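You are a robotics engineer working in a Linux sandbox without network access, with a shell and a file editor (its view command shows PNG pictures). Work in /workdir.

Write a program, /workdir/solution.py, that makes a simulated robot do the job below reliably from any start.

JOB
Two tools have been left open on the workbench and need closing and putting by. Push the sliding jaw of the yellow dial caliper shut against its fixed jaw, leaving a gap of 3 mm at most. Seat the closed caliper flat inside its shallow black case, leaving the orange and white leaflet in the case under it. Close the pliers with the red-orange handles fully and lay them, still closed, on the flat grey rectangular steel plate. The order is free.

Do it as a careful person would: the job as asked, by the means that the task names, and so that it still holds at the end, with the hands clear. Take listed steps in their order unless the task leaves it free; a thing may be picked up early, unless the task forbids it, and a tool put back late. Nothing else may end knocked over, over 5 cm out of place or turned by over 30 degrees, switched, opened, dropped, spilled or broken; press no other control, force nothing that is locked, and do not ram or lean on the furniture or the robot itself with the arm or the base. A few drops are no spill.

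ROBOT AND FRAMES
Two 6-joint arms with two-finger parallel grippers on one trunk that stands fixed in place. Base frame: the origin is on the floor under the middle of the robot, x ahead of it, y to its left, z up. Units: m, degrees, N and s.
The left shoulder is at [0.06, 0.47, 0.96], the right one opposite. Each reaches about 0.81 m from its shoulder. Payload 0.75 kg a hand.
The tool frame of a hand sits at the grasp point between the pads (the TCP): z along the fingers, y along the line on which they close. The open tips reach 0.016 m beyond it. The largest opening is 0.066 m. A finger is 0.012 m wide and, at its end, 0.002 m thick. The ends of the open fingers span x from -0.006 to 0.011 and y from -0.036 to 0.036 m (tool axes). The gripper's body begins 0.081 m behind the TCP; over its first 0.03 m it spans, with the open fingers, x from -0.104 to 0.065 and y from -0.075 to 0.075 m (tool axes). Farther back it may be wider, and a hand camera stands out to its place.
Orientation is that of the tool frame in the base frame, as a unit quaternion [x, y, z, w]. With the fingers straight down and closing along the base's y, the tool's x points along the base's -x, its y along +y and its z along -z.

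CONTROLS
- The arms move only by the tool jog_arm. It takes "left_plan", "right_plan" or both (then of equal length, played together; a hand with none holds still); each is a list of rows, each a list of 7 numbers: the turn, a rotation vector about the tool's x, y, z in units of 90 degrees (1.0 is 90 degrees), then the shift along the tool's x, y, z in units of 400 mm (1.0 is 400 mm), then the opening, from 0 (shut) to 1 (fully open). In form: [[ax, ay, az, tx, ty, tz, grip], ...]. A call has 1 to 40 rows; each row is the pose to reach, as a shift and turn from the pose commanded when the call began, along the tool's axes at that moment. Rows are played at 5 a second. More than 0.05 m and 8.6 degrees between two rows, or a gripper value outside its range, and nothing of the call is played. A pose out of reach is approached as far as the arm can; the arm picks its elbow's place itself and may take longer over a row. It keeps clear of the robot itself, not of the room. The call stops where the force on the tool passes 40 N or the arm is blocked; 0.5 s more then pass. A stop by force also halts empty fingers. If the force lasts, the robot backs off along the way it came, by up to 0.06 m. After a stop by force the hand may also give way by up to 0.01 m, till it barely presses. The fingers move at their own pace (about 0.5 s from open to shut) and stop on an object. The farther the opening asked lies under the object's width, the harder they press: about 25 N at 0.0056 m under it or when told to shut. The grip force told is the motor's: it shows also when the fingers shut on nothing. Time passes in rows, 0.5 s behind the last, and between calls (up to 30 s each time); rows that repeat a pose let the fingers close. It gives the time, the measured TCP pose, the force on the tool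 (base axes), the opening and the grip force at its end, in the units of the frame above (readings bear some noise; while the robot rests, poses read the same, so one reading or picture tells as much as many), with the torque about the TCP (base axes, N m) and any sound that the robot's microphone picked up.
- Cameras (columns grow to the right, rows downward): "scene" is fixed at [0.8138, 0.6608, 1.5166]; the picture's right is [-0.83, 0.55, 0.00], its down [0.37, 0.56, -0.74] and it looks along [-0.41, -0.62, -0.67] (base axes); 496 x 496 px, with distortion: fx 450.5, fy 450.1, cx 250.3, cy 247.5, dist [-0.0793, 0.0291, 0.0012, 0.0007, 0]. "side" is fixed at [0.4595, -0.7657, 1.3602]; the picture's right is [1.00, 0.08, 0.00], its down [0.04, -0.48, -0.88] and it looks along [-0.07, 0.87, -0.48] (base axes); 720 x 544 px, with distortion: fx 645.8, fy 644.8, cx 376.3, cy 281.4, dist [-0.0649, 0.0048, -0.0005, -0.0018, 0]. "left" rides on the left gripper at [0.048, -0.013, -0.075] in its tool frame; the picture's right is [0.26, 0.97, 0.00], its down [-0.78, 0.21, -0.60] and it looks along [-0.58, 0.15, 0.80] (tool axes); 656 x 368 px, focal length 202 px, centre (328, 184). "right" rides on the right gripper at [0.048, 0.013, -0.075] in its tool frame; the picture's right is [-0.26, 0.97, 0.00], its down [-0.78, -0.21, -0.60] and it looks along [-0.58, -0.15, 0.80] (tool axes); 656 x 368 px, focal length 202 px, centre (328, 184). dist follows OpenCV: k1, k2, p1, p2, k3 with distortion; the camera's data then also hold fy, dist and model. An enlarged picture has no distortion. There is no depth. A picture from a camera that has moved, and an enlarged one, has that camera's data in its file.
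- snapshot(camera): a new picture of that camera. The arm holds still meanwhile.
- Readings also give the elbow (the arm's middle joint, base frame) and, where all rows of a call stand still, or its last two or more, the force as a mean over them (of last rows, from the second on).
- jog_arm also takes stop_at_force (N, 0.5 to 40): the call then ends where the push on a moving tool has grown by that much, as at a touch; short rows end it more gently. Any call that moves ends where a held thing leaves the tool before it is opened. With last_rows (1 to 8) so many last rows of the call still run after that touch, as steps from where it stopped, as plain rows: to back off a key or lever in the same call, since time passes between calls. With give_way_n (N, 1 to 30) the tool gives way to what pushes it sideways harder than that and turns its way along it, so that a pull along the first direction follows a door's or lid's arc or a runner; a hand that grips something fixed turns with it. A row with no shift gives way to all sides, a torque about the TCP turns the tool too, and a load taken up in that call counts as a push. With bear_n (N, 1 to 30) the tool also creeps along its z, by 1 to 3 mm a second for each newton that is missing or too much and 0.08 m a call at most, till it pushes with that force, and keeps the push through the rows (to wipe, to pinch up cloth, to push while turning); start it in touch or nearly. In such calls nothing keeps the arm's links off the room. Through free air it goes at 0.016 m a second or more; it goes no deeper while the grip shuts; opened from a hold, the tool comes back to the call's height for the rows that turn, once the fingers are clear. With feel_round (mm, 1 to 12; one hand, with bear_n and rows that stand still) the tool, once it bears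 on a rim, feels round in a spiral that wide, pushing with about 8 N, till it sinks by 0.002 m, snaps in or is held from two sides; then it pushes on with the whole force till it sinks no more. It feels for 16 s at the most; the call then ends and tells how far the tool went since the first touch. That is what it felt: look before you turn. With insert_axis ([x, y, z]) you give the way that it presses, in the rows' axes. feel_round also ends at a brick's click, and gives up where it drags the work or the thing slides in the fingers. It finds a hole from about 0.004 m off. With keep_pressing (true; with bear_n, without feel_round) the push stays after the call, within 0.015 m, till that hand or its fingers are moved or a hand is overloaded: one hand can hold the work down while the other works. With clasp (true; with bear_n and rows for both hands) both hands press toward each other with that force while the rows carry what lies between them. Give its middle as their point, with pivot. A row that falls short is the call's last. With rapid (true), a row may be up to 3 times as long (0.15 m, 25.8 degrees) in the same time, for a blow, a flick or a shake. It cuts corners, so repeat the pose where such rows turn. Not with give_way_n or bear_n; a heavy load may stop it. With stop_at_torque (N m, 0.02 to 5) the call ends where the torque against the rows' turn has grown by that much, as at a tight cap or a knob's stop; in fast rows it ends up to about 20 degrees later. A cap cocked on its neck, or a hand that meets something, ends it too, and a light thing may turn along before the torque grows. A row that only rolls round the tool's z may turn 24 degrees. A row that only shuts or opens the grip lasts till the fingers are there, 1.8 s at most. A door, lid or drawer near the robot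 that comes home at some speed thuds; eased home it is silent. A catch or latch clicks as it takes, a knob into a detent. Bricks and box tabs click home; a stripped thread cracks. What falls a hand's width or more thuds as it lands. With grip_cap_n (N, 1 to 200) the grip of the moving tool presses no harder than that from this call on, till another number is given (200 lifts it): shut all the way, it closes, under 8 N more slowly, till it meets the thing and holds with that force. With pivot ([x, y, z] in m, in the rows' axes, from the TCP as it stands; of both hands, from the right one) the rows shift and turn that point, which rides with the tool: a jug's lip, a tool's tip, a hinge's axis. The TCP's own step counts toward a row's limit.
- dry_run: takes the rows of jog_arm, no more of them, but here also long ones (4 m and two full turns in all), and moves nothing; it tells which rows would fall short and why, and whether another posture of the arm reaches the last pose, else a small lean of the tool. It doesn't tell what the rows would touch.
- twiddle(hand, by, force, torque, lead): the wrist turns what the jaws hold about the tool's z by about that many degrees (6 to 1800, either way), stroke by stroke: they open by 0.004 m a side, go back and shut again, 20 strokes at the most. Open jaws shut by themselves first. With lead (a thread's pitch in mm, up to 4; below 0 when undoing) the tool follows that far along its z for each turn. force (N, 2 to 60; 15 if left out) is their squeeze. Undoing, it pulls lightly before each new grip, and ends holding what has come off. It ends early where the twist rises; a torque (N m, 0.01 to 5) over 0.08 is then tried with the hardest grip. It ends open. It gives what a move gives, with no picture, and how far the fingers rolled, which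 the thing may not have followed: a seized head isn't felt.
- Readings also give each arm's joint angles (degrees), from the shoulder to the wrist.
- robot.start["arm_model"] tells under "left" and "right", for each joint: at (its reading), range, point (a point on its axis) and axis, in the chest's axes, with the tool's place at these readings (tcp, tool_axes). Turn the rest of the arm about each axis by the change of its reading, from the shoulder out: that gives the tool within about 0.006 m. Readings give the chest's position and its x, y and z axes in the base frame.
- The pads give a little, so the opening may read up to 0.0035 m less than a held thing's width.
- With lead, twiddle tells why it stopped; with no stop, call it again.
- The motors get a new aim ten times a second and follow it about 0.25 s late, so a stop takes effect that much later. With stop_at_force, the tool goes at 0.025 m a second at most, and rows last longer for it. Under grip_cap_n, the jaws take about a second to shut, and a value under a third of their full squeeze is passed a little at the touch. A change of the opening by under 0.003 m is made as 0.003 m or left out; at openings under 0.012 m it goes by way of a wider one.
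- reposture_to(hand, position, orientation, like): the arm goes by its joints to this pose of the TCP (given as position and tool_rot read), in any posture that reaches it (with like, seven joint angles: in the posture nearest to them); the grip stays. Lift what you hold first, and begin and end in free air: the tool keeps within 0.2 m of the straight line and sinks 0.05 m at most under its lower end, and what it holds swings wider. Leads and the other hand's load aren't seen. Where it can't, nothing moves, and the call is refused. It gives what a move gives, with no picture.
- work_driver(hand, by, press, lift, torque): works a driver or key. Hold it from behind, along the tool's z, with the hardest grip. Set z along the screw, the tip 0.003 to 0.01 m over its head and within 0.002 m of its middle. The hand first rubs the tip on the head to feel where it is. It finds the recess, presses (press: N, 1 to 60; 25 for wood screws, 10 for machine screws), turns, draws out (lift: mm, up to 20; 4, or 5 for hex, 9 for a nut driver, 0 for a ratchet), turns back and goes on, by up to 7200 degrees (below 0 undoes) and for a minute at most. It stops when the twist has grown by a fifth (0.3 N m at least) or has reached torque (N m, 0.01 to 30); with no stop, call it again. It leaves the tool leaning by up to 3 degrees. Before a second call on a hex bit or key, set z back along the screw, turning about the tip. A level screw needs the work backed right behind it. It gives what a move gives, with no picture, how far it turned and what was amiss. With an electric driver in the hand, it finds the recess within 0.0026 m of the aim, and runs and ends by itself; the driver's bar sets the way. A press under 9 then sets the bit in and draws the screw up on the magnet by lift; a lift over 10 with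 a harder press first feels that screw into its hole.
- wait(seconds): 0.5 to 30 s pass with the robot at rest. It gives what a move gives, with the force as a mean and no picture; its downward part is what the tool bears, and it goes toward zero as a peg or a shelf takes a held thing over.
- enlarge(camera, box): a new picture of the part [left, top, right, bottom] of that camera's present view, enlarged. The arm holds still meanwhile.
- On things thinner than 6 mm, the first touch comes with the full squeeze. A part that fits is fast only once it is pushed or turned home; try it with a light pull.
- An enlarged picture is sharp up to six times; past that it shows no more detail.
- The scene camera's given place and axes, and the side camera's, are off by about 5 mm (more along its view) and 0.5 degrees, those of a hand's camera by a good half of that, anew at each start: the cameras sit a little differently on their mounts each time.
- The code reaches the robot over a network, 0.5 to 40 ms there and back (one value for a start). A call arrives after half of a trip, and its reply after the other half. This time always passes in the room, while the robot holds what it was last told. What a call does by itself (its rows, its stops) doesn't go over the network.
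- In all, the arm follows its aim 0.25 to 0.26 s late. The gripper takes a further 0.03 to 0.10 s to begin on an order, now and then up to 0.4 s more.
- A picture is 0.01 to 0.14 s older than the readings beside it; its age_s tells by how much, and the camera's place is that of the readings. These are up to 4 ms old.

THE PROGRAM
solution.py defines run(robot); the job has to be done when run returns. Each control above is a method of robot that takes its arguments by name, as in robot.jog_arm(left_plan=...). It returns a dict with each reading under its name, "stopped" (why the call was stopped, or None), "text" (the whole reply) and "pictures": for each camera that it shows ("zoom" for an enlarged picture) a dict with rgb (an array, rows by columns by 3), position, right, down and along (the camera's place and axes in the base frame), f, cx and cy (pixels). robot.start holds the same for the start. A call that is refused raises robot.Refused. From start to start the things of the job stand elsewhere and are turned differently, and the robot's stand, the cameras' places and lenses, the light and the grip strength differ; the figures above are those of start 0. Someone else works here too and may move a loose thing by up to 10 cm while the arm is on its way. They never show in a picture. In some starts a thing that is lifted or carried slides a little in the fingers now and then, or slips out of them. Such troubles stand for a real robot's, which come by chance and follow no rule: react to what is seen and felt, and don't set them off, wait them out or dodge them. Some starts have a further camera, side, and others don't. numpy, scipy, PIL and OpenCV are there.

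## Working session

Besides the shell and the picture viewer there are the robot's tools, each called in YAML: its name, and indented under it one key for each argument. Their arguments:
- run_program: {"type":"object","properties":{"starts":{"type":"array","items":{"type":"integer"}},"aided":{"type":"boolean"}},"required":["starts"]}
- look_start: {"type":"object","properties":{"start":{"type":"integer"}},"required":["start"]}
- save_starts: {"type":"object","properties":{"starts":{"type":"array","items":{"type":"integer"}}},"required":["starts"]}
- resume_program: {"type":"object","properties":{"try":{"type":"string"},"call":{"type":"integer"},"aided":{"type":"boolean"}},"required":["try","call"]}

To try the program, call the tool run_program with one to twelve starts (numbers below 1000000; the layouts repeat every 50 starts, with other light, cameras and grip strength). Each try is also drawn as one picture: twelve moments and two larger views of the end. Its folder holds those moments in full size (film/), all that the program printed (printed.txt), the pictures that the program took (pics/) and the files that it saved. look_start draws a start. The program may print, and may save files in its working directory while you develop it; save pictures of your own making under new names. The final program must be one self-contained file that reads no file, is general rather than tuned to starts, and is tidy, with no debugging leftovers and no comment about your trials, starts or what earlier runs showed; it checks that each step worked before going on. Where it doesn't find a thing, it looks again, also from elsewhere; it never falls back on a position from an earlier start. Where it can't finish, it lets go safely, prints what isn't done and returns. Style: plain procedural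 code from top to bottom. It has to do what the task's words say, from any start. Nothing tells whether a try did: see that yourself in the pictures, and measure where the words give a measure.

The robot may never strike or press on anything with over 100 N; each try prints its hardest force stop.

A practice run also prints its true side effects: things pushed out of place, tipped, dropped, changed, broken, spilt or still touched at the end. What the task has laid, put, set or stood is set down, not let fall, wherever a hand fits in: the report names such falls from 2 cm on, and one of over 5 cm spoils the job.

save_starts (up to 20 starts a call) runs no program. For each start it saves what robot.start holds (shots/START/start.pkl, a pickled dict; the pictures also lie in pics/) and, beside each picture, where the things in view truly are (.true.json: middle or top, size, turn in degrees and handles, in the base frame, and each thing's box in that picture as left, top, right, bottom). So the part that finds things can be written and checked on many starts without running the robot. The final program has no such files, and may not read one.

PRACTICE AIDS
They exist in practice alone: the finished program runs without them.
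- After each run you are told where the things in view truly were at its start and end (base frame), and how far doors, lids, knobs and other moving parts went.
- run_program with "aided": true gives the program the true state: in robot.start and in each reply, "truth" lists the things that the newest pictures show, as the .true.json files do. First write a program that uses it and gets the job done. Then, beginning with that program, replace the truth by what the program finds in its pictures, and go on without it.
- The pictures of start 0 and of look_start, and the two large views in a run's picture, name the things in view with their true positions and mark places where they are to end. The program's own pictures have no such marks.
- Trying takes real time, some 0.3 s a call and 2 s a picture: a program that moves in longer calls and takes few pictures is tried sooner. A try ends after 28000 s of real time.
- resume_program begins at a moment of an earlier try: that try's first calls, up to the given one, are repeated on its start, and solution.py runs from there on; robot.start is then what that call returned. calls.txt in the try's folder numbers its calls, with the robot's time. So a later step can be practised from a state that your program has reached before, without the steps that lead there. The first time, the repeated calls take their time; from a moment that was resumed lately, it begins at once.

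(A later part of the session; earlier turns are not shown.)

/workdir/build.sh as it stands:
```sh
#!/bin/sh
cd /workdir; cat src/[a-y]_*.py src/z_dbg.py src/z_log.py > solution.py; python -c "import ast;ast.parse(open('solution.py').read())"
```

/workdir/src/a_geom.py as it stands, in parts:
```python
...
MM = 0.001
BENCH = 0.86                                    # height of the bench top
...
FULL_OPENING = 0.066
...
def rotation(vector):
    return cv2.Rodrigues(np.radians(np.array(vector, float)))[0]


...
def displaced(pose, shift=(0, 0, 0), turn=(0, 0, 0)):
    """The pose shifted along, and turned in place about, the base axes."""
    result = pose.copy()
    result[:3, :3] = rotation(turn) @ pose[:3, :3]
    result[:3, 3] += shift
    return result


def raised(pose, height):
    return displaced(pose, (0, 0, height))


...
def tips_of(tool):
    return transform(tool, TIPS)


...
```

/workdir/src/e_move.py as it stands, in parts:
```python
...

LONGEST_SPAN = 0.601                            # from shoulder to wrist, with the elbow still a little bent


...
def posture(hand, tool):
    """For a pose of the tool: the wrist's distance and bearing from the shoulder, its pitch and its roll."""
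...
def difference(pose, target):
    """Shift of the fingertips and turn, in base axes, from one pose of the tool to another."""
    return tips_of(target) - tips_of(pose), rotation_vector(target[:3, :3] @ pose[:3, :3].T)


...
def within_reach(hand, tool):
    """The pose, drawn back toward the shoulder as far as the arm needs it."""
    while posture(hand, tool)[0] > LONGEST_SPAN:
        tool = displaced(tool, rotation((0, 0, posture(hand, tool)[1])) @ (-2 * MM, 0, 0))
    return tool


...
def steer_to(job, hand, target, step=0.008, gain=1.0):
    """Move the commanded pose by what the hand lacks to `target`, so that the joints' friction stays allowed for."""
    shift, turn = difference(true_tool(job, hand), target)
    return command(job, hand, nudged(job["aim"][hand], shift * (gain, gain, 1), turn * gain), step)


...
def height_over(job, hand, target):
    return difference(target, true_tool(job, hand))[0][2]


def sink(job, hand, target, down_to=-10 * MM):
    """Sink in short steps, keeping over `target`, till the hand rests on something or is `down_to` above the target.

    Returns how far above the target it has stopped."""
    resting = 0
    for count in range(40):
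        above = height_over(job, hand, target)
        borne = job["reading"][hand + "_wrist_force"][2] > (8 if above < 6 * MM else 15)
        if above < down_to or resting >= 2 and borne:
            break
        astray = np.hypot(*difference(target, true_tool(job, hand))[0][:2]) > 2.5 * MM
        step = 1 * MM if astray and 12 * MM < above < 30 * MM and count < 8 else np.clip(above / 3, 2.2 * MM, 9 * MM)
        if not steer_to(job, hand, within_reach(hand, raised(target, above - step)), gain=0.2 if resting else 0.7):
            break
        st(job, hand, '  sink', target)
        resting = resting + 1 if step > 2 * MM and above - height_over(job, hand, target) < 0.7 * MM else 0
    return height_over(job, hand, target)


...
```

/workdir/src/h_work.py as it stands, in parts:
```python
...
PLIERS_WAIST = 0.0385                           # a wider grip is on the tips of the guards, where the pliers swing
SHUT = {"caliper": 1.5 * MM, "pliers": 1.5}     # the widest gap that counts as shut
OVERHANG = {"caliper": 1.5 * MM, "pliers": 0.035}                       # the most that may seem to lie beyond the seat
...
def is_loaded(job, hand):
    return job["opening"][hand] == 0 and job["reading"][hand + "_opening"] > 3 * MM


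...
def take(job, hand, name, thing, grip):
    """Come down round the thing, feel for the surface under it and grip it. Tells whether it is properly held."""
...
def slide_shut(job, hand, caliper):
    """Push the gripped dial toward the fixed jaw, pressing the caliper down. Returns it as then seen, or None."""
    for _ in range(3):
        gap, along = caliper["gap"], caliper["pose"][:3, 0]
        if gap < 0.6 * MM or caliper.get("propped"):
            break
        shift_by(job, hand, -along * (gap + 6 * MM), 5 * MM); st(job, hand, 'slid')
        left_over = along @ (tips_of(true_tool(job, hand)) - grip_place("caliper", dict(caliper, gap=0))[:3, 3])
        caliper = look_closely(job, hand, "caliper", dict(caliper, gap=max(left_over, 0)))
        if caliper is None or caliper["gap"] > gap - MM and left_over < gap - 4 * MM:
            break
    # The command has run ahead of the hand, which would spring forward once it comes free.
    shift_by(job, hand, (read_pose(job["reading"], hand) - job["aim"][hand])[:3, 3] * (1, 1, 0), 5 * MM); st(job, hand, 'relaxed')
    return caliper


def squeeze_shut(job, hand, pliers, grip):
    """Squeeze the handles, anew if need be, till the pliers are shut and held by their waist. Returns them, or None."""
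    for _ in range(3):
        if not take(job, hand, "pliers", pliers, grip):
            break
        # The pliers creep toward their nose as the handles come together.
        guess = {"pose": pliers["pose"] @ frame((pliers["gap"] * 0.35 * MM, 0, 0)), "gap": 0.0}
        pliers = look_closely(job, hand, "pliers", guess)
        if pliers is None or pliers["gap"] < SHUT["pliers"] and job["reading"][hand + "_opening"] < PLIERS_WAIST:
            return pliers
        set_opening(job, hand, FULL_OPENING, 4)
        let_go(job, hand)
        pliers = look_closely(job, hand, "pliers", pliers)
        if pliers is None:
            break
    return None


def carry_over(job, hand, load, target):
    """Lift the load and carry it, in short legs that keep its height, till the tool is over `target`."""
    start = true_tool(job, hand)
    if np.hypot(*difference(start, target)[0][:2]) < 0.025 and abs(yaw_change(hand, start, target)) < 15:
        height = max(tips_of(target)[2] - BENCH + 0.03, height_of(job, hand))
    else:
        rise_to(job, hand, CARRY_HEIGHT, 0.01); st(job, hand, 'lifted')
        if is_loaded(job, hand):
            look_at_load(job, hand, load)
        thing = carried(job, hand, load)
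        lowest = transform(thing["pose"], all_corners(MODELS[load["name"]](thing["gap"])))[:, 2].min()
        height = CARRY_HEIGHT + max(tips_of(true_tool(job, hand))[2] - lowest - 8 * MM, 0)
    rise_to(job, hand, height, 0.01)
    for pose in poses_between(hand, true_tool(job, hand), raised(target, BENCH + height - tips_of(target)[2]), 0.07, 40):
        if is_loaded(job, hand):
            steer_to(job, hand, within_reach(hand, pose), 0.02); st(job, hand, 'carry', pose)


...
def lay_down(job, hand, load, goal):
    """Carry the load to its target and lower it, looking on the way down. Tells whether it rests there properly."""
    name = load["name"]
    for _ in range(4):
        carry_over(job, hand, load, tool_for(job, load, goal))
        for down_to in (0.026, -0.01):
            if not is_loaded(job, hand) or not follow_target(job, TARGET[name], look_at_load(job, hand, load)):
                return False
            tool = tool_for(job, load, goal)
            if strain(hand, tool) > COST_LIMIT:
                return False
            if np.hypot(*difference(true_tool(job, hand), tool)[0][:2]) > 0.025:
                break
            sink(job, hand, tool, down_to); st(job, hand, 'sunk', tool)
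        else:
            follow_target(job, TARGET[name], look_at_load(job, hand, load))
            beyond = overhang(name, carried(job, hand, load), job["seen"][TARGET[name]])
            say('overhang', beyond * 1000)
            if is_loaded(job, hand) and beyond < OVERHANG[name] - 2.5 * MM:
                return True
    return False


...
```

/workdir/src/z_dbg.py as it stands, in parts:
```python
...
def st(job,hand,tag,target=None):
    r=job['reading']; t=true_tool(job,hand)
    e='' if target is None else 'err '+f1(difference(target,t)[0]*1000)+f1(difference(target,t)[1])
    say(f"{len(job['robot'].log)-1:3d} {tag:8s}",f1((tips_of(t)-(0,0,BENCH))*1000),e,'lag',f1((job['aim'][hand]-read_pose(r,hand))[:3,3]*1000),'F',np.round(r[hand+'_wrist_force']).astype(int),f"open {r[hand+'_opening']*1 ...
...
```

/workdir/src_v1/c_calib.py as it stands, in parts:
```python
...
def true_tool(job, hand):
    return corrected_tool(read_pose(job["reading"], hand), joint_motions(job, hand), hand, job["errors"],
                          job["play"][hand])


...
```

```bash
cd /workdir && tail -42 runs/012_start17/notes.txt | cut -c1-170; grep -h "sunk" runs/012*/notes.txt | cut -c1-150
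```

```text
235   sink   [759.7 318.6 10.9] err [1.8 -0.6 0.0][-0.3 -0.7 0.2] lag [-5.5 2.1 -17.3] F [ 9 -1  8] open 35.7 q [ 38  26  46 -40] 
236   sink   [759.7 318.5 10.9] err [1.8 -0.7 0.0][-0.3 -0.7 0.1] lag [-5.8 2.3 -19.4] F [17 -1 10] open 35.7 q [ 38  26  46 -40] 
236 sunk     [759.7 318.5 10.9] err [1.8 -0.7 0.0][-0.3 -0.7 0.1] lag [-5.8 2.3 -19.4] F [17 -1 10] open 35.7 q [ 38  26  46 -40] 
held pliers [720.5 346.0 2.6][145.9 2.4 -0.8] gap 0.6 share 0.81 len 0.68
        truth [0.721, 0.348, 0.872] 147 1 -0
target [753.5 322.6 -0.0][82.3 0.0 -0.0] gap 0.0 share 0.45 len 0.58
        truth [0.751, 0.327, 0.863] -95 0 
overhang 20.4
240 opened   [760.0 318.5 10.5]  lag [-6.1 2.3 -19.0] F [27 -2  3] open 47.5 q [ 38  26  46 -40] 
241 risen    [753.6 320.1 43.1]  lag [-0.1 1.0 4.1] F [-27   3  -4] open 47.9 q [ 32  22  55 -35] 
close pliers [716.7 346.7 6.0][146.6 0.0 -0.0] gap 0.4 share 0.85 len 0.45
        truth [0.721, 0.348, 0.872] 147 0 0
   cand case 0.768 [540.1 -125.9 -0.0][89.1 0.0 -0.0] gap 0.0 share 0.82 len 1.29
   cand case 0.486 [539.5 -81.5 -0.0][89.2 -0.0 -0.0] gap 0.0 share 0.50 len 1.28
   cand case 0.431 [614.9 -129.4 0.0][85.0 -0.0 0.0] gap 0.0 share 0.48 len 1.26
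   cand case 0.401 [616.5 -206.0 -0.0][-1.9 0.0 -0.0] gap 0.0 share 0.48 len 1.24
   cand case 0.5 [540.1 -125.9 -0.0][89.1 0.0 -0.0] gap 0.0 share 0.81 len 1.29
find case [539.5 -125.8 -0.0][88.8 0.0 -0.0] gap 0.0 share 0.75 len 0.58
        truth [0.544, -0.121, 0.865] -91 0 
   cand caliper 0.872 [537.3 -122.9 4.5][-90.1 -0.0 -0.0] gap 0.6 share 0.80 len 1.14
   cand caliper 0.623 [572.5 -194.8 4.5][90.1 0.0 0.0] gap -1.3 share 0.46 len 1.13
   cand caliper 0.47 [570.7 -229.1 4.5][88.9 -0.0 0.0] gap 24.4 share 0.38 len 1.16
   cand caliper 0.45 [537.5 -63.4 4.5][-90.4 -0.0 -0.0] gap 60.6 share 0.55 len 1.24
   cand caliper 0.5 [537.2 -122.9 4.5][-90.1 -0.0 -0.0] gap 0.6 share 0.81 len 1.14
find caliper [536.7 -123.4 4.5][-90.4 0.0 -0.0] gap 0.5 share 0.92 len 0.55
        truth [0.543, -0.12, 0.868] -90 0 0.0005
state caliper -2.1 0.000417 None
   cand plate 0.327 [750.9 319.4 0.0][84.9 -0.0 0.0] gap 0.0 share 0.88 len 0.43
   cand plate 0.309 [725.3 226.7 0.0][59.3 -0.0 0.0] gap 0.0 share 0.21 len 0.67
   cand plate 0.28 [716.6 125.7 -0.0][106.2 0.0 0.0] gap 0.0 share 0.15 len 0.70
   cand plate 0.275 [744.5 237.0 0.0][86.2 0.0 0.0] gap 0.0 share 0.29 len 0.58
   cand plate 0.5 [750.9 319.5 0.0][84.9 -0.0 0.0] gap 0.0 share 0.88 len 0.43
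find plate [750.8 321.0 -0.0][84.9 0.0 -0.0] gap 0.0 share 0.77 len 0.42
        truth [0.751, 0.327, 0.863] -95 0 
   cand pliers 0.877 [720.2 343.6 6.0][146.5 0.0 -0.0] gap 0.6 share 0.81 len 0.59
   cand pliers 0.836 [838.0 267.7 6.0][-32.4 0.0 0.0] gap 0.3 share 0.72 len 0.57
   cand pliers 0.782 [720.6 342.6 6.0][147.0 -0.0 -0.0] gap 0.5 share 0.83 len 0.59
   cand pliers 0.772 [720.3 343.8 6.0][146.3 0.0 -0.0] gap 0.6 share 0.80 len 0.60
   cand pliers 0.5 [720.1 343.5 6.0][146.7 0.0 -0.0] gap 0.6 share 0.80 len 0.59
find pliers [719.6 343.8 6.0][146.5 0.0 -0.0] gap 0.5 share 0.85 len 0.46
        truth [0.721, 0.348, 0.872] 147 0 0
state pliers 17 0.42 None
 89 sunk     [532.3 -234.2 34.3] err [-1.4 -0.1 25.5][-0.3 0.1 -0.0] lag [0.5 -0.8 -5.9] F [3 1 5] open 36.6 q [ 64   3  78 -63] 
100 sunk     [535.3 -233.1 8.9] err [1.6 0.8 0.1][0.2 -0.3 -0.1] lag [-1.4 -2.8 -9.4] F [12  4 14] open 36.6 q [ 66   3  73 -64] 
149 sunk     [756.8 278.8 23.9] err [-2.8 -1.1 14.6][0.6 2.1 -0.3] lag [0.0 0.0 0.0] F [-8  2 -1] open 35.2 q [ 30  19  53 -20] stopped in row 2 (left
174 sunk     [762.0 279.4 7.9] err [2.5 -0.8 -1.3][-0.2 -1.2 -0.0] lag [-4.6 1.9 -23.9] F [12 -2 11] open 35.2 q [ 38  21  43 -23] 
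121 sunk     [548.5 -48.7 29.4] err [-1.7 0.0 19.1][-0.3 1.2 0.1] lag [1.9 0.1 14.5] F [28 18  0] open 36.9 q [ 41  32  67 -61] 
147 sunk     [551.6 -48.3 9.4] err [1.3 1.5 -1.5][0.6 -0.9 0.1] lag [-0.9 -2.3 -17.6] F [11  6 10] open 36.9 q [ 47  33  60 -64] 
219 sunk     [753.5 320.2 16.5] err [-2.1 -0.4 2.3][0.3 4.2 -1.7] lag [0.0 0.0 0.0] F [-35   4  -3] open 35.7 q [ 26  22  57 -34] stopped in row 2 (le
236 sunk     [759.7 318.5 10.9] err [1.8 -0.7 0.0][-0.3 -0.7 0.1] lag [-5.8 2.3 -19.4] F [17 -1 10] open 35.7 q [ 38  26  46 -40] 
 81 sunk     [538.8 -235.9 30.5] err [-1.5 -0.0 22.3][0.1 1.0 -0.8] lag [1.8 -1.1 17.6] F [29 18  1] open 36.5 q [ 45 -17  99 118] 
 97 sunk     [540.0 -235.2 10.3] err [0.6 0.2 2.2][-0.1 0.0 0.0] lag [-0.5 -2.7 -9.9] F [-1  1 10] open 36.5 q [ 48 -17  95 119] 
148 sunk     [742.0 334.1 32.4] err [0.4 1.2 23.2][0.3 -0.1 0.2] lag [0.2 -0.3 8.1] F [11 -2  2] open 34.9 q [38  2 55 -1] 
164 sunk     [743.7 330.0 10.2] err [2.5 -1.4 1.1][-0.1 -0.9 -0.2] lag [-3.2 2.5 -7.5] F [19 -4  9] open 34.9 q [42  2 50 -1] 
 86 sunk     [484.1 -239.3 30.1] err [0.7 0.5 19.2][-0.2 0.0 0.3] lag [-1.2 -1.1 -6.3] F [3 2 5] open 36.5 q [ 85  13  64 -70] 
 97 sunk     [483.4 -237.1 11.1] err [-0.1 1.1 1.2][0.1 -0.0 -0.3] lag [-1.2 -4.0 -13.1] F [ 0  0 14] open 36.5 q [ 86  14  61 -70] 
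154 sunk     [697.9 275.2 39.5] err [-0.1 0.9 25.8][0.1 -0.2 -0.0] lag [0.3 -0.2 -0.9] F [-5  0  3] open 35.0 q [ 44  26  61 -59] 
166 sunk     [701.1 273.5 15.0] err [2.2 -0.9 1.9][-0.6 -0.4 0.4] lag [-4.1 1.7 -10.0] F [16 -2 10] open 34.8 q [ 46  28  57 -61] 
 94 sunk     [429.9 -316.5 28.9] err [-0.4 1.0 20.8][-0.0 -0.3 0.2] lag [0.4 -1.0 -6.0] F [1 0 5] open 36.5 q [107  14  56 -67] 
106 sunk     [432.9 -316.5 8.3] err [1.8 0.6 0.2][0.2 -0.5 -0.1] lag [-3.5 -0.4 -11.6] F [ 1 -1 14] open 36.5 q [109  15  52 -69] 
163 sunk     [654.0 245.0 18.1] err [-1.4 0.5 12.9][0.6 1.2 -0.3] lag [0.8 -2.9 28.7] F [38 -9 -1] open 34.8 q [ 42  21  70 -43] 
186 sunk     [656.2 242.2 8.1] err [0.5 -0.8 2.9][-0.2 -0.8 -0.2] lag [-1.6 -0.9 -8.5] F [-12   4   8] open 35.1 q [ 47  22  64 -45] 
101 sunk     [532.8 -241.8 30.8] err [-0.2 -0.1 21.5][-0.0 -0.3 0.1] lag [-1.3 3.4 -3.0] F [3 1 6] open 36.8 q [ 72  18  69 -77] 
113 sunk     [533.4 -241.5 8.3] err [1.0 0.8 -1.0][0.4 -0.5 -0.4] lag [-2.5 0.3 -8.3] F [ 9  2 14] open 36.8 q [ 75  19  65 -78] 
184 sunk     [750.0 293.9 32.9] err [-0.0 0.0 21.1][-0.1 -0.2 -0.0] lag [0.1 -1.1 -0.3] F [ 5 -2  5] open 36.8 q [48 -1 39  1] 
196 sunk     [751.8 295.1 12.9] err [2.5 -1.0 1.0][-0.3 -1.1 -0.0] lag [-1.9 -0.2 -5.0] F [22 -5  9] open 36.8 q [51 -3 34  3] 
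```

```bash
cd /workdir && python - <<'E'
import re
p='src/e_move.py'; s=open(p).read()
s=s.replace('''LONGEST_SPAN = 0.601                            # from shoulder to wrist, with the elbow still a little bent
''','''EASY_SPAN, LONGEST_SPAN = 0.56, 0.598           # from shoulder to wrist; the elbow is straight at 0.606
''')
s=s.replace('''    """The pose, drawn back toward the shoulder as far as the arm needs it."""
    while posture(hand, tool)[0] > LONGEST_SPAN:
        tool = displaced(tool, rotation((0, 0, posture(hand, tool)[1])) @ (-2 * MM, 0, 0))
    return tool
''','''    """A far pose drawn back, so that the arm can come down from it without moving its nearly straight elbow."""
    span, bearing, _, _ = posture(hand, raised(tool, BENCH + 8 * MM - tips_of(tool)[2]))
    while posture(hand, tool)[0] > np.clip(span, EASY_SPAN, LONGEST_SPAN) and posture(hand, tool)[1] * 0 == 0:
        tool = displaced(tool, rotation((0, 0, bearing)) @ (-0.5 * MM, 0, 0))
    return tool
'''.replace(" and posture(hand, tool)[1] * 0 == 0",""))
s=s.replace('''def sink(job, hand, target, down_to=-10 * MM):''','''def distance_beside(job, hand, target):
    """How far the hand is from the line on which it would come down to `target`."""
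    over = within_reach(hand, raised(target, height_over(job, hand, target)))
    return np.hypot(*difference(over, true_tool(job, hand))[0][:2])


def sink(job, hand, target, down_to=-10 * MM):''')
s=s.replace('''        if above < down_to or resting >= 2 and borne:
            break
        astray = np.hypot(*difference(target, true_tool(job, hand))[0][:2]) > 2.5 * MM
        step = 1 * MM if astray and 12 * MM < above < 30 * MM and count < 8 else np.clip(above / 3, 2.2 * MM, 9 * MM)
        if not steer_to(job, hand, within_reach(hand, raised(target, above - step)), gain=0.2 if resting else 0.7):
            break
''','''        if above < down_to or resting >= (2 if borne else 10 if above < 6 * MM else 16):
            break
        astray = 12 * MM < above < 30 * MM and count < 8 and distance_beside(job, hand, target) > 2.5 * MM
        step = 1 * MM if astray else np.clip(above / 3, 2.2 * MM, 9 * MM)
        steer_to(job, hand, within_reach(hand, raised(target, above - step)), gain=0.2 if resting else 0.7)
''')
open(p,'w').write(s)
p='src/h_work.py'; s=open(p).read()
s=s.replace('''    if np.hypot(*difference(start, target)[0][:2]) < 0.025 and abs''','''    if distance_beside(job, hand, target) < 0.025 and abs''')
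s=s.replace('''            if np.hypot(*difference(true_tool(job, hand), tool)[0][:2]) > 0.025:
''','''            if distance_beside(job, hand, tool) > 0.025:
''')
s=s.replace('''SHUT = {"caliper": 1.5 * MM,''','''SHUT = {"caliper": 2 * MM,''')
s=s.replace('''    for _ in range(3):
        if not take(job, hand, "pliers", pliers, grip):''','''    for widest in (PLIERS_WAIST, PLIERS_WAIST, FULL_OPENING):
        if not take(job, hand, "pliers", pliers, grip):''')
s=s.replace('''job["reading"][hand + "_opening"] < PLIERS_WAIST:''','''job["reading"][hand + "_opening"] < widest:''')
s=s.replace('''            sink(job, hand, tool, down_to); st(job, hand, 'sunk', tool)
''','''            above = sink(job, hand, tool, down_to); st(job, hand, 'sunk', tool)
''')
s=s.replace('''            if is_loaded(job, hand) and beyond < OVERHANG[name] - 2.5 * MM:''','''            if is_loaded(job, hand) and above < 8 * MM and beyond < OVERHANG[name] - 2.5 * MM:''')
open(p,'w').write(s)
E
./build.sh; grep -n "within_reach" src/*.py
```

```text
src/e_move.py:73:def within_reach(hand, tool):
src/e_move.py:84:    return command(job, hand, within_reach(hand, nudged(target, *misreading)), step)
src/e_move.py:107:    over = within_reach(hand, raised(target, height_over(job, hand, target)))
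src/e_move.py:123:        steer_to(job, hand, within_reach(hand, raised(target, above - step)), gain=0.2 if resting else 0.7)
src/e_move.py:142:            command(job, hand, within_reach(hand, raised(job["aim"][hand], missing + max(0.012 - lag, 0))), step)
src/h_work.py:154:            steer_to(job, hand, within_reach(hand, pose), 0.02); st(job, hand, 'carry', pose)
```

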